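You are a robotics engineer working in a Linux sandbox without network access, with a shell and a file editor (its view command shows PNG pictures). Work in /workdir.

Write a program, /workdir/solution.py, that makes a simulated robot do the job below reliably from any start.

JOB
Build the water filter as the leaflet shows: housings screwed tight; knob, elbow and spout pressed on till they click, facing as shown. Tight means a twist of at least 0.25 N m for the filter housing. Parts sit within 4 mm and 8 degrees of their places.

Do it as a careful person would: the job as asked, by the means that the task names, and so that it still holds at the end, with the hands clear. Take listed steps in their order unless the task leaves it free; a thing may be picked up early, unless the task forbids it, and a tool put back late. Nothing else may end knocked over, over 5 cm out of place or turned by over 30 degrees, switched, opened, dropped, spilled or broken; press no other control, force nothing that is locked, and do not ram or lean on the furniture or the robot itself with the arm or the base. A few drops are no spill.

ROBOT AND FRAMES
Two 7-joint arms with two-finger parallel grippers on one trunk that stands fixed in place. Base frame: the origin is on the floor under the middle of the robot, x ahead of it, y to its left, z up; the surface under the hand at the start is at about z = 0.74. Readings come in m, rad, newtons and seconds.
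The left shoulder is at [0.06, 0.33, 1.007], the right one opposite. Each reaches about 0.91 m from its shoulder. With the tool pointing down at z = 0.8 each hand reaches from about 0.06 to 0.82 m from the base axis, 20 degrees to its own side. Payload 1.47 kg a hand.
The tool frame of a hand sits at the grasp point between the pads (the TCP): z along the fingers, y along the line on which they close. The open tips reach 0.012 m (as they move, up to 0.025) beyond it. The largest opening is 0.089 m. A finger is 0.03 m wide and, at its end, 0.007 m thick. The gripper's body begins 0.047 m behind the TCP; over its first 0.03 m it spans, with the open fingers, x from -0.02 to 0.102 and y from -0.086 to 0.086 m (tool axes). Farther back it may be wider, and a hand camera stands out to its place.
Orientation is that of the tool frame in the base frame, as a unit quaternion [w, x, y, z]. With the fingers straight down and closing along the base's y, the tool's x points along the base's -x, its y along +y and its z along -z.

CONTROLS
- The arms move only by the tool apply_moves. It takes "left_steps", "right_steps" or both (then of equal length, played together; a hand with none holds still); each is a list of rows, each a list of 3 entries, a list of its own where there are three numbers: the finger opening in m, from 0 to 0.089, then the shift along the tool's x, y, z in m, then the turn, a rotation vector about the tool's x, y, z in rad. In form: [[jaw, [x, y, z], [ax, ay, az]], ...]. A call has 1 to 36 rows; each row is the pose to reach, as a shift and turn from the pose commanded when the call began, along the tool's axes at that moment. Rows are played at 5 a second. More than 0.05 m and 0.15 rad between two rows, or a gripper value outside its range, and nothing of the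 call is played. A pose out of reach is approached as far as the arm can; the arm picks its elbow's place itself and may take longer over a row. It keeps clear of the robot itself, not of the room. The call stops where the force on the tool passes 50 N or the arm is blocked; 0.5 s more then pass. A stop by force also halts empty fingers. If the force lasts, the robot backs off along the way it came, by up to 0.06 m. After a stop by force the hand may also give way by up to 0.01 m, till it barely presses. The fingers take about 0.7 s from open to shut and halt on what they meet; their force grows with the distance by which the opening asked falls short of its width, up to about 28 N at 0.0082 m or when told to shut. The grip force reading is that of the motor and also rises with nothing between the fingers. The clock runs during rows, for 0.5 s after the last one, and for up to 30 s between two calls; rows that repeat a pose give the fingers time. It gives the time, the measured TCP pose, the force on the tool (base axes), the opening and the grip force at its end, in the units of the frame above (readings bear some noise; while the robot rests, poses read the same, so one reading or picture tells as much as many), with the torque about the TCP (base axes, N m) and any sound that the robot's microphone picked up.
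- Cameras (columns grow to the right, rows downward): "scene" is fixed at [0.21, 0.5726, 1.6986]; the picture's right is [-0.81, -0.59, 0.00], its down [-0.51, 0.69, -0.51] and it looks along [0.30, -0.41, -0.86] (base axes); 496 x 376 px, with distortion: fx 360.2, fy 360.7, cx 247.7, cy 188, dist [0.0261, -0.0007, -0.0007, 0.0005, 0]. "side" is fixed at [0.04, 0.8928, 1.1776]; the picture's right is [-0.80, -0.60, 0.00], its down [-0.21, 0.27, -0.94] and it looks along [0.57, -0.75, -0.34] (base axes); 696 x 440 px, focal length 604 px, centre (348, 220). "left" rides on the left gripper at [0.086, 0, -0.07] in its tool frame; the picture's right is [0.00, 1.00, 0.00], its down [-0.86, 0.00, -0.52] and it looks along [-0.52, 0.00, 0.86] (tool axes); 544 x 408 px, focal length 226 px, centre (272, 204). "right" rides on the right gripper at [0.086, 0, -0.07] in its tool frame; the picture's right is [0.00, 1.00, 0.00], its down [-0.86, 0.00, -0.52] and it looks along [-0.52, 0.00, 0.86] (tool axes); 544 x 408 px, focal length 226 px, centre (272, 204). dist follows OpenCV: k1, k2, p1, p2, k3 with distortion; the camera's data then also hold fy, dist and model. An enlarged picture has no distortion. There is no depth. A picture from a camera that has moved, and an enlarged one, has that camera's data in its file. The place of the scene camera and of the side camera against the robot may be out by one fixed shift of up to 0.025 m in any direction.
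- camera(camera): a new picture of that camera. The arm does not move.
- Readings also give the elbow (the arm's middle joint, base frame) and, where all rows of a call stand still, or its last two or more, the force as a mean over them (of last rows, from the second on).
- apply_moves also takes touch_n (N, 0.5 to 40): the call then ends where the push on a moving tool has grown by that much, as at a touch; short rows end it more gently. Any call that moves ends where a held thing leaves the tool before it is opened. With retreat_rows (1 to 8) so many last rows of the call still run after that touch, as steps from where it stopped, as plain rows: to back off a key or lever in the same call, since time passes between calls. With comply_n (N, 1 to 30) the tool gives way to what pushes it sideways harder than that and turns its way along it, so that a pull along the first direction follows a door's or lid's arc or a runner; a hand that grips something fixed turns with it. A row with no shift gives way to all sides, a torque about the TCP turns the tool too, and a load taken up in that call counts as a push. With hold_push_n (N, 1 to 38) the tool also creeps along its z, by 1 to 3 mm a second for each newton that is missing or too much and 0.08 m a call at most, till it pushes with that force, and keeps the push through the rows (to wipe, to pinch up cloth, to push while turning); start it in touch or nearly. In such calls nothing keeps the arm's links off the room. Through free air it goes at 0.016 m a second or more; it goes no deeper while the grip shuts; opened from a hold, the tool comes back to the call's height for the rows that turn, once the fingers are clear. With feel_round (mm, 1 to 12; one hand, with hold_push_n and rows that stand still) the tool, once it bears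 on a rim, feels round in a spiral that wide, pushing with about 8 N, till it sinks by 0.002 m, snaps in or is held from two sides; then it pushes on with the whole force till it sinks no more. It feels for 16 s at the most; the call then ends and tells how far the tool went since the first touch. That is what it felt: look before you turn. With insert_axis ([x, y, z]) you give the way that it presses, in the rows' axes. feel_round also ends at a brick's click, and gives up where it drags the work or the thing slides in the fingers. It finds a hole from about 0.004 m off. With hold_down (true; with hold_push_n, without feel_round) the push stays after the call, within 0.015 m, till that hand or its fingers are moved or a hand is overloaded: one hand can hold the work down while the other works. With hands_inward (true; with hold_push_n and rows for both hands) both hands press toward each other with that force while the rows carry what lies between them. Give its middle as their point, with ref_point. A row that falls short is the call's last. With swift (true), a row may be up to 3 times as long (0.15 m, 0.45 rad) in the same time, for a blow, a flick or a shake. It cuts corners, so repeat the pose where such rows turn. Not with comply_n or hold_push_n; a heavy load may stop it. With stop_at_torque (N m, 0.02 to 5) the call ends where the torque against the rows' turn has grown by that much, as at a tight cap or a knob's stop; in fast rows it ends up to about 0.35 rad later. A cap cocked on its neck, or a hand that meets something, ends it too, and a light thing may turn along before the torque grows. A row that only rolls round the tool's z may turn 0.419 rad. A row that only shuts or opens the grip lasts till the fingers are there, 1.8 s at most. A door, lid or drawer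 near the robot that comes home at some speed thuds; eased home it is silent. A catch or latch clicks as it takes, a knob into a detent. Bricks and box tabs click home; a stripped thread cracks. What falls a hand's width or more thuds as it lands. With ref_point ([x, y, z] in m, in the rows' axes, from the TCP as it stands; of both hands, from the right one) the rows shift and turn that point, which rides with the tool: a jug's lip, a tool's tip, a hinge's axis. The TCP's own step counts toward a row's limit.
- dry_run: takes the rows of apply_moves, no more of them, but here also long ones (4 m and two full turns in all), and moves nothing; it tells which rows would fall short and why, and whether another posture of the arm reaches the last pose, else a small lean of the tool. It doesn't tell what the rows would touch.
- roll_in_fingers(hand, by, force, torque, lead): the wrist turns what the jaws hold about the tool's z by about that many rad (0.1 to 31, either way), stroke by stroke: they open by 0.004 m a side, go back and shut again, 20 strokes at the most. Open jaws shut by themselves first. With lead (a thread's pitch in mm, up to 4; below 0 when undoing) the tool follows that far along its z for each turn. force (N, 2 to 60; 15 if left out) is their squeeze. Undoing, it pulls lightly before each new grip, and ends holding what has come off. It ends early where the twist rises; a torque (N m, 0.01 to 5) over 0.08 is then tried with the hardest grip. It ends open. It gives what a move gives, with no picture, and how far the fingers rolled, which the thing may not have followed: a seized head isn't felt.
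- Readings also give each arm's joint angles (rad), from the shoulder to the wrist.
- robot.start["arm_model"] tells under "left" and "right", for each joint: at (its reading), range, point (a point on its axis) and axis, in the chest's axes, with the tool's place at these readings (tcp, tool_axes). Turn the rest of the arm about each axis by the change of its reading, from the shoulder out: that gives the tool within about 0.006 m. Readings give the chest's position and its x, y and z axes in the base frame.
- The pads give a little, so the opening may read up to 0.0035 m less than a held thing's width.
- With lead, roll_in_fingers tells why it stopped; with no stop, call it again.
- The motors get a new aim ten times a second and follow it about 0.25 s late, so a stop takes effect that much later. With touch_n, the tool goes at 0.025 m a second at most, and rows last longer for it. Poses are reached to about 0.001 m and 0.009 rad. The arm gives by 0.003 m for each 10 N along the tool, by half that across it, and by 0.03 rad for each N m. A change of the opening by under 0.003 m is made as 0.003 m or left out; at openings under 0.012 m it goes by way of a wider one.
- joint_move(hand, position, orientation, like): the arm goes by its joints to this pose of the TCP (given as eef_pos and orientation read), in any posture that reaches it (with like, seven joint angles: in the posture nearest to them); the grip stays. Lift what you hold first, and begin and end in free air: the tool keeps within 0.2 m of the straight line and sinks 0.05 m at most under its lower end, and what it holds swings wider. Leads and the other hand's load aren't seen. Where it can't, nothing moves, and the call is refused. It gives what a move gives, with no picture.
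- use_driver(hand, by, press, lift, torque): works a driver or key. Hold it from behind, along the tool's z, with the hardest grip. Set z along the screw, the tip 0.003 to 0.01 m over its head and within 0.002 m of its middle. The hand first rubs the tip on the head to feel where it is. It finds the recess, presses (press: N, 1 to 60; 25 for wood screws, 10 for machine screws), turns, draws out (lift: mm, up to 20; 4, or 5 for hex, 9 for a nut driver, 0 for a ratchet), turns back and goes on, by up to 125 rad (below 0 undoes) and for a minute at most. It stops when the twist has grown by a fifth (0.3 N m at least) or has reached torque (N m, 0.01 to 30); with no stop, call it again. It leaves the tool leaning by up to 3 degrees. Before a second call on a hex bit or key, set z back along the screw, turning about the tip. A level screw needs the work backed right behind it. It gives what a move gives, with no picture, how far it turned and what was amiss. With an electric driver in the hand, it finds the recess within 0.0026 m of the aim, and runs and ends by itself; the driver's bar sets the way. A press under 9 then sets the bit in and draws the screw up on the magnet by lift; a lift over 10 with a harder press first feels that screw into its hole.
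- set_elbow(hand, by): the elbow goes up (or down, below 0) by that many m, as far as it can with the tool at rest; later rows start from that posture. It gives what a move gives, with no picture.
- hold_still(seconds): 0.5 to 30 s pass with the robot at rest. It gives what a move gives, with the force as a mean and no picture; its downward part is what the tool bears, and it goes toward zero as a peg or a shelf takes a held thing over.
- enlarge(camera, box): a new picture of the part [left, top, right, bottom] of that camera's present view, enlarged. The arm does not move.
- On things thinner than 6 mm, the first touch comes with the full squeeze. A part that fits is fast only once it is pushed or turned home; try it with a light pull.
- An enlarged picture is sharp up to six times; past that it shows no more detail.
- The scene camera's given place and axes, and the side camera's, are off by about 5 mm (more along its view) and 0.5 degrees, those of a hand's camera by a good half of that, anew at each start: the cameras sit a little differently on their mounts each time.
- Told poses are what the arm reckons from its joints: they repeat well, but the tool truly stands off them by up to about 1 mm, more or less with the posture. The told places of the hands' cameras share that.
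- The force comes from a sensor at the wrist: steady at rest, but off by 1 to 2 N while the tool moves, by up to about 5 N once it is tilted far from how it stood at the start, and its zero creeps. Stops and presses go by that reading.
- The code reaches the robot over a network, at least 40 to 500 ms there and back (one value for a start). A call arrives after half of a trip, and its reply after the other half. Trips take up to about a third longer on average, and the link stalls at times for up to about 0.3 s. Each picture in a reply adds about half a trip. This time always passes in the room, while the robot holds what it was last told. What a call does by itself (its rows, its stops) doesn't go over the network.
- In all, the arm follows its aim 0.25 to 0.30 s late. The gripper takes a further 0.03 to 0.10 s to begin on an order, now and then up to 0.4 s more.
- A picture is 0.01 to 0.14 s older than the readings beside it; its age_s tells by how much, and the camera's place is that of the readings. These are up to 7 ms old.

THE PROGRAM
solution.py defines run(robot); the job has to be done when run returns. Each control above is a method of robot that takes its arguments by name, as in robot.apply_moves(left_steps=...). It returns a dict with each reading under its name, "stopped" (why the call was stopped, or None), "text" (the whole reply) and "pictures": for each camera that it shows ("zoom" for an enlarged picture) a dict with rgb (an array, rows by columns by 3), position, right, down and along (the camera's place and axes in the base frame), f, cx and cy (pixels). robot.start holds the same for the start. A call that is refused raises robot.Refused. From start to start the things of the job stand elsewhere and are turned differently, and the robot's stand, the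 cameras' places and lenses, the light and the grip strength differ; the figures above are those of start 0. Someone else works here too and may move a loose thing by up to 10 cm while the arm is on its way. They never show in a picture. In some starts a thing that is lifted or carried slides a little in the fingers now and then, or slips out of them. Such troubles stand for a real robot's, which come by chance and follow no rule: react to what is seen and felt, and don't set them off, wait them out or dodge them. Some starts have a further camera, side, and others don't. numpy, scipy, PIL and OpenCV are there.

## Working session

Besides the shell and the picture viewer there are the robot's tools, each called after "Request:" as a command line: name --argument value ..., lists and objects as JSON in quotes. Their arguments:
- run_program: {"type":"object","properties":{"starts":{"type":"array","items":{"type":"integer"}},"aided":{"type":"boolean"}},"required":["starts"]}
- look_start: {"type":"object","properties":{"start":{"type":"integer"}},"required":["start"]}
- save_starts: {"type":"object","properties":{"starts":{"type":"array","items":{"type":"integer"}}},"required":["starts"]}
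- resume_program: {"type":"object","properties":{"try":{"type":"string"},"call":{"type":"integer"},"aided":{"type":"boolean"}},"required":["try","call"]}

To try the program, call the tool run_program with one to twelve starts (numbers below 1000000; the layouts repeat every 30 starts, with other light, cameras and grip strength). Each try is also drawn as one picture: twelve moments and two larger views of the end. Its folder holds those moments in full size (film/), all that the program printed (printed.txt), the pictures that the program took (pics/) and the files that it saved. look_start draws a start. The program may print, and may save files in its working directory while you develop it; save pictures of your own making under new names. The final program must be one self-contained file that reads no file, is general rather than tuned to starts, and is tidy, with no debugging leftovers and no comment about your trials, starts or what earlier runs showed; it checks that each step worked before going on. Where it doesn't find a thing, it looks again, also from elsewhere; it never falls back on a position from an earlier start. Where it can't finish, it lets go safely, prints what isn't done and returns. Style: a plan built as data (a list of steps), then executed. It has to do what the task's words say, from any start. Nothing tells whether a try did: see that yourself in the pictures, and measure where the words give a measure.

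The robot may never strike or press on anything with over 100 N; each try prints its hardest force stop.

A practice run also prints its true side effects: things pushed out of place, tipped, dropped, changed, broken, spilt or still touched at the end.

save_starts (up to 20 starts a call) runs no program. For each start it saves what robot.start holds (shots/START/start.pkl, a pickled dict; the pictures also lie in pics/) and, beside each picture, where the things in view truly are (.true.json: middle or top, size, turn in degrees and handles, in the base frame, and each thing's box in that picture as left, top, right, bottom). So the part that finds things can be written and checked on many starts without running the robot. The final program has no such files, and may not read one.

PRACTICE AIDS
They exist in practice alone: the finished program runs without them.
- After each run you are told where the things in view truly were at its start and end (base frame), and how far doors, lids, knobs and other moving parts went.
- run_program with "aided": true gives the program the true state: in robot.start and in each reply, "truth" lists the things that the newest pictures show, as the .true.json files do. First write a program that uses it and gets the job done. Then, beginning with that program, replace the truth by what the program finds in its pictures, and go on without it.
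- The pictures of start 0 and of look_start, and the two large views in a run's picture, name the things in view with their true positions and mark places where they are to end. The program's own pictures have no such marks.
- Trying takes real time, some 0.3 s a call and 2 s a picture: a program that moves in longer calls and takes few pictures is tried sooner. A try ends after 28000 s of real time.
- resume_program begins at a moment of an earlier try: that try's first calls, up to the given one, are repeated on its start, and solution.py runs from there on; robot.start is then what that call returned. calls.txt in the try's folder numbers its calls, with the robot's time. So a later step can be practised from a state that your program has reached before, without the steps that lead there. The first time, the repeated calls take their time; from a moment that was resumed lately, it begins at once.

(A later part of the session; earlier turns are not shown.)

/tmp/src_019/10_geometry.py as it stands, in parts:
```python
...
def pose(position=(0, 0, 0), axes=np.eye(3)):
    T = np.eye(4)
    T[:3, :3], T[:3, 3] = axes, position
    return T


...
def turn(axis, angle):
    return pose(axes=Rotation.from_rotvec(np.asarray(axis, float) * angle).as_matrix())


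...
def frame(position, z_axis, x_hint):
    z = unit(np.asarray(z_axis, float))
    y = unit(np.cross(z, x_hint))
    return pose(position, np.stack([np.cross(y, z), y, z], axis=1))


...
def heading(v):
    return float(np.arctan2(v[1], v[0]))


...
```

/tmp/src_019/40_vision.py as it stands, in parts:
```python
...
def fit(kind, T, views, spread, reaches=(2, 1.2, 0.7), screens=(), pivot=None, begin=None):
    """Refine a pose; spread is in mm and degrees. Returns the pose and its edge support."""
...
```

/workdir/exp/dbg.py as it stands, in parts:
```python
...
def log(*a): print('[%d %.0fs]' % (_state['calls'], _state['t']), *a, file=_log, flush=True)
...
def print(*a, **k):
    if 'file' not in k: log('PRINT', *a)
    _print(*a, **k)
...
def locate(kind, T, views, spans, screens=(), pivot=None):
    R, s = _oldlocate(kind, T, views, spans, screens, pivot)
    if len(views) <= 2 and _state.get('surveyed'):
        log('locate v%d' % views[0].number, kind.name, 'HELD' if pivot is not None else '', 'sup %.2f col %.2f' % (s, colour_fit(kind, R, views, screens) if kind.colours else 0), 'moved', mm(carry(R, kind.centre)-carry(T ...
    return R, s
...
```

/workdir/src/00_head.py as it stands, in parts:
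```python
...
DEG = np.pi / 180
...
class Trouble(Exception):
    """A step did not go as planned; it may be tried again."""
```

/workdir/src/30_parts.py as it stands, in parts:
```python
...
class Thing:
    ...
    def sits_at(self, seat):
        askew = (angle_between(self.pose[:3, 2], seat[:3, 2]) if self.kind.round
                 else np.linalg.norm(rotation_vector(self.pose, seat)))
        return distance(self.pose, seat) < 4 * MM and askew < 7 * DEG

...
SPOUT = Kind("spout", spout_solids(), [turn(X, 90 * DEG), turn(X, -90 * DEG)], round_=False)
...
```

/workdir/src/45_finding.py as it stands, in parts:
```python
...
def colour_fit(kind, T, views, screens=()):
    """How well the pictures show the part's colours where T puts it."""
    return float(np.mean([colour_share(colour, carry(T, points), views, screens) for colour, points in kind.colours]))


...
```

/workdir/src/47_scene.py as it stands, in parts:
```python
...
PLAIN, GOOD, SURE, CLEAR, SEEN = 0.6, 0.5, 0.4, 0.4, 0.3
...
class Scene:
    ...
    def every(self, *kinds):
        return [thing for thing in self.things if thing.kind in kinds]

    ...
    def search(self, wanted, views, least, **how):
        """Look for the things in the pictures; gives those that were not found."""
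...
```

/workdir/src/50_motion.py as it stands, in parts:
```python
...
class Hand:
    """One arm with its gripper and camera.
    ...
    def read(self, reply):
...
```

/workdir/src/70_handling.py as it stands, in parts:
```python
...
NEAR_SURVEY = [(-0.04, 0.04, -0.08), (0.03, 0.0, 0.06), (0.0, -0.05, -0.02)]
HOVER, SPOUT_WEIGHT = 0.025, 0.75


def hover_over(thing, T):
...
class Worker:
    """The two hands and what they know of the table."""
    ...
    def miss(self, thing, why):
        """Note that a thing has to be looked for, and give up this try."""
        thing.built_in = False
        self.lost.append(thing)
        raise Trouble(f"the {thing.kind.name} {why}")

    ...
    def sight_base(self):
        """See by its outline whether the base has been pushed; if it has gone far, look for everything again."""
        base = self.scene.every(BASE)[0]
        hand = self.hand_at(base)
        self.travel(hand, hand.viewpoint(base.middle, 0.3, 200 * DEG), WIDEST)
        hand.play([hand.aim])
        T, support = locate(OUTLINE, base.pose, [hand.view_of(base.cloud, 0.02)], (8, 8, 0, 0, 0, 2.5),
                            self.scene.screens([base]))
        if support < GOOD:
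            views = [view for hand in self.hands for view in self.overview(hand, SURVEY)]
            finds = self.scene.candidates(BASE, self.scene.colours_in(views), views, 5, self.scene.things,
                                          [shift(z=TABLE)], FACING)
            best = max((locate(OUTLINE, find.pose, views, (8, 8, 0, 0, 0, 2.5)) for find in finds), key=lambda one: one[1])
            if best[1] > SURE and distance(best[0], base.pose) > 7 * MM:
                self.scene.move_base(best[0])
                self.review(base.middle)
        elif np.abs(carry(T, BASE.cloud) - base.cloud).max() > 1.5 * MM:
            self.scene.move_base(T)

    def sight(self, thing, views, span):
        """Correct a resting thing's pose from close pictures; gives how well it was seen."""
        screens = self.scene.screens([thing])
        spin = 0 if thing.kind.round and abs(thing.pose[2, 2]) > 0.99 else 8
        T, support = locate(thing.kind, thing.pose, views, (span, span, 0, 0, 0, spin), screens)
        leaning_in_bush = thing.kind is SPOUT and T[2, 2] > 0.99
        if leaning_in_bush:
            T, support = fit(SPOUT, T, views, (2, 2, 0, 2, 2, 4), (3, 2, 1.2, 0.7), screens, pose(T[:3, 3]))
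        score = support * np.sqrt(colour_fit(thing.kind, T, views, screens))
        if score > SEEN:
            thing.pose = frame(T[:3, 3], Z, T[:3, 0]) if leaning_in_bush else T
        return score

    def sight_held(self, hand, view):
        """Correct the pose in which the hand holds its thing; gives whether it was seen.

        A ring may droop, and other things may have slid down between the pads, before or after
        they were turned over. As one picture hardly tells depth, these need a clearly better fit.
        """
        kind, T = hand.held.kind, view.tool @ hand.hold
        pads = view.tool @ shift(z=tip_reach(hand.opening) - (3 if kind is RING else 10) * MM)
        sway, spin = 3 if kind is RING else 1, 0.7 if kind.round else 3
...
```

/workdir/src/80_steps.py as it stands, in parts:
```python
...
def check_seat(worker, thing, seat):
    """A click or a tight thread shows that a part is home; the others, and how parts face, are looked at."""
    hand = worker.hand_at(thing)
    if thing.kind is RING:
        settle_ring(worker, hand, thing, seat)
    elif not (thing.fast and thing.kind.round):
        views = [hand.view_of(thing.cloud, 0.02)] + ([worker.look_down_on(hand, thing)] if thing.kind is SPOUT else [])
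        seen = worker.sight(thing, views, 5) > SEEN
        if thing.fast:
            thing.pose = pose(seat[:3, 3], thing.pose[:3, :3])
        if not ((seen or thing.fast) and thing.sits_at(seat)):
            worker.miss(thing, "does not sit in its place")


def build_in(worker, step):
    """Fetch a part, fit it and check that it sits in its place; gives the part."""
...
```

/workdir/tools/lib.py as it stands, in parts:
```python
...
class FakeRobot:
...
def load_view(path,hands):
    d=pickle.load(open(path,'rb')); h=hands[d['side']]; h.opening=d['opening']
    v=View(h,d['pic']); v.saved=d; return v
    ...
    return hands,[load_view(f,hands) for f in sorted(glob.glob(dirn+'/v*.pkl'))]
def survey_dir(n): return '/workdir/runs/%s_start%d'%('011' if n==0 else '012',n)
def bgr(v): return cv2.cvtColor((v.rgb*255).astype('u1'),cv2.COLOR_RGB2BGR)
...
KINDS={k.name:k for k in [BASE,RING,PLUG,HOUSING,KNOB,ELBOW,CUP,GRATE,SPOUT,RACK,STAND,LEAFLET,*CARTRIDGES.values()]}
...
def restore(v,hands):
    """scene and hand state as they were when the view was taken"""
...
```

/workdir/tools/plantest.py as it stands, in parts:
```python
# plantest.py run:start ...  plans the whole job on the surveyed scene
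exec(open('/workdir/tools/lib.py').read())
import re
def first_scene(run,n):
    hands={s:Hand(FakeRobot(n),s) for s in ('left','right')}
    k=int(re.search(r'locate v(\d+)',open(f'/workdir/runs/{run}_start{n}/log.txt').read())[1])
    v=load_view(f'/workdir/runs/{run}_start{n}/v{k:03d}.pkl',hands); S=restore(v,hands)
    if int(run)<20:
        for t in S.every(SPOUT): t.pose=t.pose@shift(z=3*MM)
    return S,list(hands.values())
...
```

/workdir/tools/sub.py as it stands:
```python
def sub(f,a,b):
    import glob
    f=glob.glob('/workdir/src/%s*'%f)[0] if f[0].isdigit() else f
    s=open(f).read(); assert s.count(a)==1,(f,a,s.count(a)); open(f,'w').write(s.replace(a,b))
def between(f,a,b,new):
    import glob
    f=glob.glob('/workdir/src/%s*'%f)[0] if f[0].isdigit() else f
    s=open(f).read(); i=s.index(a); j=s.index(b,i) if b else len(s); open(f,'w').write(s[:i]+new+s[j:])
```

```bash
cd /workdir; grep -n "SIGHT\|locate v1[2-4]" runs/021_start32/log.txt | tail -20; cat exp/dbg.py | head -120
```

```text
552:[505 1183s] SIGHT inlet elbow 0.761584552838272 [ 0.6601 -0.2847  0.7495] yaw 100.3
586:[532 1255s] SIGHT inlet elbow 0.6985095443248025 [0.5704 0.2865 0.7753] yaw -150.4
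615:[558 1295s] SIGHT inlet elbow 0.791263786271156 [0.5701 0.2859 0.774 ] yaw -1.5
701:[640 1444s] SIGHT spout 0.5223442767170476 [ 0.6964 -0.1825  0.768 ] yaw 7.0
710:[649 1461s] locate v120 spout HELD sup 0.71 col 0.21 moved [-0.  -0.2 10.3] [ 3.5 -0.1 -0. ] 
711:[649 1461s] locate v120 spout HELD sup 0.53 col 0.21 moved [-0.  0. 10.] [-0.  0. -0.] 
731:[667 1505s] locate v121 spout  sup 0.55 col 0.63 moved [-0.2 -2.3  0. ] [0.  0.  7.3] 
732:[667 1505s] SIGHT spout 0.4834558681861181 [0.6475 0.0206 0.789 ] yaw 6.8
742:[677 1530s] locate v126 outline of the base  sup 0.49 col nan moved [0.4 2.3 0. ] [0. 0. 0.] 
760:[705 1573s] locate v137 spout  sup 0.69 col 0.49 moved [-2.1  4.7  0. ] [-0.  -0.  -4.1] 
761:[705 1573s] SIGHT spout 0.5059932040617269 [0.6468 0.0223 0.787 ] yaw 22.9
770:[714 1592s] locate v139 spout HELD sup 0.59 col 0.27 moved [-0.  -0.  -4.3] [ 2.  -0.6 -0. ] 
771:[714 1592s] locate v139 spout HELD sup 0.55 col 0.43 moved [ 0.   0.  11.4] [ 0. -0. -0.] 
796:[738 1623s] locate v140 spout  sup 0.67 col 0.58 moved [0.1 1.8 0. ] [0.  0.  1.1] 
797:[738 1623s] SIGHT spout 0.5074987312204138 [0.6485 0.0212 0.789 ] yaw -0.1


# ---- development hooks
import pickle, time, glob, os, traceback
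np.set_printoptions(precision=4, suppress=True, linewidth=250)
_views = []; _log = open('log.txt', 'w'); _state = dict(calls=0, t=0, truth=None, known={})
def log(*a): print('[%d %.0fs]' % (_state['calls'], _state['t']), *a, file=_log, flush=True)
_print = print
def print(*a, **k):
    if 'file' not in k: log('PRINT', *a)
    _print(*a, **k)
def mm(v): return (np.asarray(v)*1000).round(1)
_oldpic = Hand.picture
def _pic(self, box):
    v = _oldpic(self, box)
    _views.append(None); v.number = len(_views)
    w = _state.get('worker')
    pickle.dump(dict(side=self.side, opening=v.opening, lens=self.lens_error, offset=self.offset, wood=self.wood, truth=_state['truth'], call=_state['calls'],
        held=self.held and self.held.kind.name, hold=self.hold, things=w and [(t.kind.name, t.pose, t.built_in) for t in w.scene.things],
        pic=dict(rgb=(v.rgb*255).round().astype('u1'), position=v.told[:3,3], right=v.told[:3,0], down=v.told[:3,1], along=v.told[:3,2], f=v.focal, cx=v.principal[0]+.5, cy=v.principal[1]+.5)), open('v%03d.pkl' % v.number, 'wb'))
    return v
Hand.picture = _pic
_oldread = Hand.read
def _read(self, reply):
    r = _oldread(self, reply)
    if reply is not self.robot.start:
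        _state['calls'] += 1; _state['text'] = reply['text']
        _state['t'] = reply.get('time', _state['t'])
        if reply.get('truth'): _state['truth'] = reply['truth']
        if self.side + '_eef_pos' in reply:
            extra = [l for l in reply['text'].split('\n')[1:] if any(k in l for k in ('reach', 'sound', 'heard', 'click', 'felt', 'feel', 'rolled', 'thud', 'since'))]
            st = str(reply['stopped'] or '').replace('the force on the tool changed by as much as was asked', 'TOUCH')[:90]
            log('  .', self.side[0], self.pose[:3,3], 'w%.1f' % (self.opening*1000), 'F', self.force.round(1), 'J3 %.1f J7 %.1f E%.2f' % (self.joints[2], self.joints[6], self.elbow[2]), st, *[e[:170] for e in extra])
    return r
Hand.read = _read
def _wrap(cls, name, show):
    old = getattr(cls, name)
    def new(self, *a, **k):
        return show(old, self, *a, **k)
    setattr(cls, name, new)
_oldlocate = locate
def locate(kind, T, views, spans, screens=(), pivot=None):
    R, s = _oldlocate(kind, T, views, spans, screens, pivot)
    if len(views) <= 2 and _state.get('surveyed'):
        log('locate v%d' % views[0].number, kind.name, 'HELD' if pivot is not None else '', 'sup %.2f col %.2f' % (s, colour_fit(kind, R, views, screens) if kind.colours else 0), 'moved', mm(carry(R, kind.centre)-carry(T, kind.centre)), (T[:3,:3]@rotation_vector(T, R)/DEG).round(1), _truth(kind, R))
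    return R, s
def _truth(kind, T):
    c = carry(T, kind.centre); ts = [t for t in _state['truth'] or [] if t['name'] == kind.name]
    if not ts: return ''
    t = min(ts, key=lambda t: np.linalg.norm(t['centre']-c)); return 'TRUTH-est %s tilt %s yaw %s' % (mm(t['centre']-c), t['tilt'], t['yaw'])
def _held(old, self, hand, view):
    b = hand.hold; s = old(self, hand, view); c = hand.held.kind.centre
    log('held v%d' % view.number, hand.held.kind.name, s, 'moved', mm(carry(hand.hold, c)-carry(b, c)), (b[:3,:3]@rotation_vector(b, hand.hold)/DEG).round(1), _truth(hand.held.kind, hand.held.pose)); return s
_wrap(Worker, 'sight_held', _held)
def _cal(old, self, hand, base):
    s = old(self, hand, base); L = hand.lens_error
    log('calibrated', hand.side, s[:3,3], mm(L[:3,3]), mm(rotation_vector(np.eye(4), L))); return s
_wrap(Worker, 'calibrate', _cal)
def _survey(old, self):
    r = old(self); _state['surveyed'] = True; log('SCENE', [(t.kind.name[:8], t.middle.round(3).tolist()) for t in self.scene.things]); return r
_wrap(Worker, 'survey', _survey)
def _lower(old, self, hand, T, depth):
    r = old(self, hand, T, depth); log('LOWERED', hand.held.kind.name, bool(r), mm(hand.pose[:3,3]-T[:3,3])); return r
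_wrap(Worker, 'lower', _lower)
def describe(m):
    if not m: return 'none'
    h=m.hold; P=m.thing.pose@h; G=m.target.pose@h
    f=lambda T:'yaw%d lean%d'%(heading(-T[:3,0])/DEG,angle_between(T[:3,2],-Z)/DEG)
    return '%s %s c%.1f g%.1f w%.0f p%d [%s>%s] to %s'%(m.thing.kind.name,m.hand.side[0],m.cost,m.grip.cost,m.grip.width*1000,m.grip.pitch,f(P),f(G),m.target.pose[:3,3].round(3))
def _take(old, self, move, **k):
    log('TAKE', move.thing.middle.round(3), describe(move)); return old(self, move, **k)
_wrap(Worker, 'approach', _take)
def _init(old, self, robot):
    _state['worker'] = self; _print(os.getcwd()); old(self, robot)
_wrap(Worker, '__init__', _init)
def _claim(old, self, wanted, finds, *a):
    r = old(self, wanted, finds, *a)
    log('claim', ' | '.join('%s %.2f %s z%.1f' % (f.kind.name[:9], f.score, carry(f.pose, f.kind.centre).round(3), f.pose[2,2]) for f in sorted(finds, key=lambda f: -f.score) if f.score > 0.25), 'LEFT', [t.kind.name for t in r]); return r
_wrap(Scene, 'claim', _claim)

def _play(old, self, poses, **k):
    r = old(self, poses, **k)
    if poses and not r and 'hold_push_n' not in k and distance(self.pose, poses[-1]) > 0.004 and np.linalg.norm(self.force) < 6: log('SHORT', mm(poses[-1][:3,3]-self.pose[:3,3]), np.round(self.joints,2))
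    return r
_wrap(Hand, 'play', _play)

def attempt(words, action, *arguments):
    try:
        r = action(*arguments) or True
        log('DONE', words); return r
    except Exception as trouble:
        if not isinstance(trouble, Trouble): log('EXC', traceback.format_exc()[-900:])
        print(f"{words[:24]}: {str(trouble)[:70]}")
_oldring = ring_on_neck
def ring_on_neck(worker, hand, ring, seat):
    _oldring(worker, hand, ring, seat); log('RING v%d' % len(_views), 'tilt %.0f' % (angle_between(ring.pose[:3,2], Z)/DEG), mm(ring.middle-seat[:3,3]), _truth(RING, ring.pose))
def _sight(old, self, thing, views, span):
    r = old(self, thing, views, span)
    if not thing.kind.round: log('SIGHT', thing.kind.name, r, thing.pose[:3,3], 'yaw %.1f' % (heading(thing.pose[:3,0])/DEG))
    return r
_wrap(Worker, 'sight', _sight)
def _mb(old, self, T):
    b = self.every(BASE)[0].pose; log('BASE moved', mm(T[:3,3]-b[:3,3]), (rotation_vector(b, T)/DEG).round(2)); return old(self, T)
_wrap(Scene, 'move_base', _mb)
def _doubt(old, self, views):
    r = old(self, views); log('doubtful v%d' % views[-1].number, [(t.kind.name, t.middle.round(3).tolist()) for t in r]); return r
_wrap(Scene, 'doubtful', _doubt)
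def _miss(old, self, stops):
    r = old(self, stops)
    if r is not None: log('DRYMISS', self.side, r, stops[r][:3,3], stops[r][:3,2])
    return r
_wrap(Hand, 'first_miss', _miss)
```

```bash
cd /workdir; python3 - <<'E'
exec(open('tools/sub.py').read())
between('70','    def sight(self, thing, views, span):','    def sight_held(','''    def sight(self, thing, views, span):
        """Correct a resting thing's pose from close pictures; gives how well it was seen.

        The spout and the elbow, once they stand on their stems, may have swivelled far.
        """
        kind, screens = thing.kind, self.scene.screens([thing])
        upright = thing.pose[2, 2] > 0.99
        spin = 0 if kind.round and abs(thing.pose[2, 2]) > 0.99 else 8

        def tried(swivel):
            T, support = locate(kind, thing.pose @ turn(Z, swivel), views, (span, span, 0, 0, 0, spin), screens)
            if kind is SPOUT and upright:
                T, support = fit(SPOUT, T, views, (2, 2, 0, 2, 2, 4), (3, 2, 1.2, 0.7), screens, pose(T[:3, 3]))
            return T, support * np.sqrt(colour_fit(kind, T, views, screens))

        T, score = max(map(tried, SWIVELS if upright and not kind.round else [0]), key=lambda one: one[1])
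        if score > SEEN:
            thing.pose = frame(T[:3, 3], Z, T[:3, 0]) if upright else T
        return score

''')
sub('70','HOVER, SPOUT_WEIGHT = 0.025, 0.75\n','HOVER, SPOUT_WEIGHT = 0.025, 0.75\nSWIVELS = np.arange(-36, 37, 12) * DEG\n')
E
cat > /tmp/sw.py <<'E'
exec(open('/workdir/tools/lib.py').read())
import re
def test(run,n,kindname):
    r=FakeRobot(n); hands={s:Hand(r,s) for s in ('left','right')}
    d='/workdir/runs/%s_start%d'%(run,n)
    L=open(d+'/log.txt').read().split('\n')
    for i,l in enumerate(L):
        if 'SIGHT '+kindname in l:
            m=re.search(r'locate v(\d+)',L[i-1]); k=int(m.group(1))
            vs=[load_view(d+'/v%03d.pkl'%j,hands) for j in ([k,k+1] if kindname=='spout' else [k])]
            S=restore(vs[0],hands)
            w=Worker.__new__(Worker); w.scene=S
            t=S.every(KINDS[kindname])[0]
            if t.pose[2,2]<0.99: continue
            P=t.pose; out=[]
            for sw in np.arange(-36,37,12):
                t.pose=P@turn(Z,sw*DEG); globals()['SWIVELS']=[0]
                s=w.sight(t,vs,5); out.append('%.2f/%.0f'%(s,heading(t.pose[:3,0])/DEG))
            print(n,k,l[l.index('SIGHT')+6:][:16],l[-9:],'|',' '.join(out))
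for n in (32,40,41,42,44,45,47):
    test('021',n,'spout'); test('021',n,'inlet elbow')
E
time python3 /tmp/sw.py
```

```text
32 118 spout 0.52234427 ] yaw 7.0 | 0.25/-29 0.27/-17 0.37/2 0.55/7 0.45/10 0.21/31 0.35/50
32 121 spout 0.48345586 ] yaw 6.8 | 0.32/-31 0.29/-25 0.36/-9 0.48/7 0.53/14 0.63/21 0.42/28
32 137 spout 0.50599320  yaw 22.9 | 0.25/-9 0.38/10 0.52/21 0.55/22 0.32/33 0.25/51 0.28/63
32 140 spout 0.50749873  yaw -0.1 | 0.29/-37 0.31/-18 0.49/-6 0.51/-0 0.41/6 0.34/22 0.25/35
32 97 inlet elbow 0.69 aw -150.4 | 0.46/171 0.48/-164 0.56/-159 0.71/-150 0.72/-150 0.44/-126 0.44/-116
32 99 inlet elbow 0.79  yaw -1.5 | 0.47/-34 0.46/-21 0.79/-2 0.79/-2 0.59/9 0.43/33 0.45/29
40 91 spout 0.53392080  yaw -1.8 | 0.31/-31 0.26/-26 0.41/-6 0.53/-2 0.34/2 0.29/22 0.25/34
40 94 spout 0.56322756 ] yaw 0.0 | 0.30/-41 0.26/-24 0.46/-9 0.56/0 0.44/8 0.36/24 0.32/39
40 80 inlet elbow 0.70 yaw 179.8 | 0.45/147 0.45/155 0.71/180 0.71/180 0.71/180 0.51/-154 0.49/-143
40 82 inlet elbow 0.73  yaw -0.8 | 0.44/-41 0.45/-21 0.73/-1 0.73/-1 0.59/6 0.49/14 0.45/32
41 86 spout 0.42227134  yaw -1.9 | 0.29/-38 0.26/-26 0.31/-10 0.42/-2 0.33/3 0.27/22 0.28/34
41 89 spout 0.49804770 ] yaw 0.1 | 0.25/-36 0.22/-24 0.39/-8 0.50/0 0.35/9 0.33/23 0.28/36
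41 75 inlet elbow 0.75 yaw 105.1 | 0.43/78 0.49/89 0.53/94 0.74/105 0.59/112 0.47/128 0.46/133
41 77 inlet elbow 0.78  yaw -0.7 | 0.43/-34 0.50/-19 0.79/-1 0.79/-1 0.57/7 0.45/33 0.45/31
42 94 spout 0.43548112 ] yaw 3.6 | 0.24/-33 0.22/-21 0.29/-9 0.44/4 0.30/12 0.26/27 0.27/39
42 97 spout 0.50320828  yaw -0.1 | 0.25/-36 0.22/-24 0.37/-9 0.50/-0 0.35/8 0.24/24 0.24/36
42 83 inlet elbow 0.77 yaw 106.1 | 0.43/64 0.44/73 0.56/100 0.77/106 0.78/106 0.48/130 0.47/141
42 85 inlet elbow 0.76  yaw -1.9 | 0.41/-28 0.41/-28 0.77/-2 0.77/-2 0.52/4 0.40/24 0.37/39
44 97 spout 0.47488135 ] yaw 0.5 | 0.25/-36 0.25/-24 0.34/-8 0.50/1 0.29/12 0.27/24 0.27/36
44 100 spout 0.43039691 ] yaw 0.7 | 0.27/-36 0.24/-24 0.41/-7 0.43/1 0.38/4 0.31/21 0.30/36
44 86 inlet elbow 0.75 yaw 103.6 | 0.44/68 0.44/77 0.75/103 0.75/104 0.69/105 0.51/123 0.45/147
44 88 inlet elbow 0.78  yaw -3.0 | 0.41/-38 0.42/-27 0.79/-3 0.79/-3 0.55/7 0.43/24 0.45/31
45 93 spout 0.46359109 ] yaw 0.0 | 0.32/-44 0.27/-24 0.36/-4 0.46/0 0.38/4 0.23/24 0.24/36
45 96 spout 0.55147612 ] yaw 1.3 | 0.30/-36 0.29/-24 0.43/-11 0.55/1 0.46/8 0.34/22 0.31/29
45 81 inlet elbow 0.79 yaw 104.8 | 0.44/70 0.53/88 0.58/96 0.79/105 0.58/110 0.48/126 0.45/138
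45 83 inlet elbow 0.67 ] yaw 0.4 | 0.34/-34 0.35/-34 0.63/-1 0.67/0 0.68/1 0.34/27 0.35/35
45 84 inlet elbow 0.83 ] yaw 0.8 | 0.54/-30 0.56/-17 0.65/-7 0.83/1 0.83/1 0.58/21 0.56/39
47 88 spout 0.53785507  yaw -5.6 | 0.28/-41 0.34/-19 0.44/-9 0.54/-6 0.43/-2 0.27/19 0.31/30
47 91 spout 0.58644217 ] yaw 0.4 | 0.31/-36 0.29/-24 0.44/-8 0.59/0 0.48/7 0.37/21 0.36/32
47 77 inlet elbow 0.75 yaw 105.2 | 0.46/78 0.47/87 0.59/96 0.76/105 0.76/105 0.51/124 0.45/139
47 79 inlet elbow 0.75  yaw -0.2 | 0.43/-27 0.42/-19 0.75/-0 0.75/-0 0.75/-0 0.41/20 0.41/34
real	0m29.648s
user	0m29.056s
sys	0m0.255s
```

```bash
cd /workdir; python3 - <<'E'
exec(open('tools/sub.py').read())
sub('70','''        upright = thing.pose[2, 2] > 0.99
        spin = 0 if kind.round and abs(thing.pose[2, 2]) > 0.99 else 8
''','''        on_stem = not kind.round and thing.pose[2, 2] > 0.99
        spin = 0 if kind.round and abs(thing.pose[2, 2]) > 0.99 else 8
''')
sub('70','if kind is SPOUT and upright:','if kind is SPOUT and on_stem:')
sub('70','SWIVELS if upright and not kind.round else [0]','SWIVELS if on_stem else [0]')
sub('70','frame(T[:3, 3], Z, T[:3, 0]) if upright else T','frame(T[:3, 3], Z, T[:3, 0]) if on_stem else T')
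sub('70','''        if support < GOOD:
            views = [view for hand''','''        if support < SURE:
            views = [view for hand''')
sub('80','''        if thing.fast:
            thing.pose = pose(seat[:3, 3], thing.pose[:3, :3])
        if not ((seen or thing.fast) and thing.sits_at(seat)):
            worker.miss(thing, "does not sit in its place")
''','''        if thing.fast:
            thing.pose = pose(seat[:3, 3], thing.pose[:3, :3])
            if not thing.sits_at(seat):
                raise Trouble(f"the {thing.kind.name} faces the wrong way")
        elif not (seen and thing.sits_at(seat)):
            worker.miss(thing, "does not sit in its place")
''')
E
grep -h "outline of the base" runs/021_start*/log.txt | awk '{for(i=1;i<=NF;i++) if($i=="sup") print $(i+1)}' | sort -n | awk '{a[NR]=$1} END{print NR, a[1],a[2],a[3],a[5],a[10],a[int(NR/2)],a[NR]}'; grep -h "BASE moved" runs/021_start*/log.txt | head -20; cat tools/build.sh
```

```text
156 0.47 0.47 0.47 0.48 0.51 0.78 1.00
[52 108s] BASE moved [ 0.6  1.3 -0. ] [ 0.    0.   -0.11]
[170 314s] BASE moved [-1.5 -3.   0. ] [ 0.    0.   -0.07]
[302 530s] BASE moved [1.7 0.4 0. ] [0. 0. 0.]
[349 717s] BASE moved [-1.4  0.1  0. ] [0.   0.   0.06]
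[399 907s] BASE moved [0.3 2.4 0. ] [0.   0.   0.02]
[502 1175s] BASE moved [-1.1 -2.4 -0. ] [ 0.   0.  -0.4]
[631 1427s] BASE moved [1.5 0.2 0. ] [ 0.    0.   -0.37]
[486 1383s] BASE moved [-0.7  0.2  0. ] [ 0.   0.  -0.4]
[588 1614s] BASE moved [ 0.4 -1.4  0. ] [0.   0.   0.18]
[443 1150s] BASE moved [-1.1 -0.8  0. ] [ 0.    0.   -0.51]
[451 1106s] BASE moved [-0.6  0.  -0. ] [ 0.    0.   -0.33]
[564 1352s] BASE moved [-1.3  0.2  0. ] [0.   0.   0.34]
[568 1352s] BASE moved [-0.8  1.4  0. ] [0.   0.   0.12]
[52 105s] BASE moved [-0.2  0.2  0. ] [ 0.    0.   -0.48]
[98 182s] BASE moved [0.9 0.2 0. ] [0.  0.  0.6]
[161 298s] BASE moved [-0.5 -0.3  0. ] [ 0.    0.   -0.62]
[374 860s] BASE moved [0.8 0.2 0. ] [0.   0.   0.48]
[533 1247s] BASE moved [-1.  -0.3  0. ] [ 0.    0.   -0.55]
#!/bin/bash
# usage: build.sh [extra files...]  -> solution.py
cd /workdir; cat src/*.py "$@" > solution.py; python3 -m py_compile solution.py && rm -rf __pycache__
```

```bash
cd /workdir; tools/build.sh exp/dbg.py
```

```text
(no output)
```

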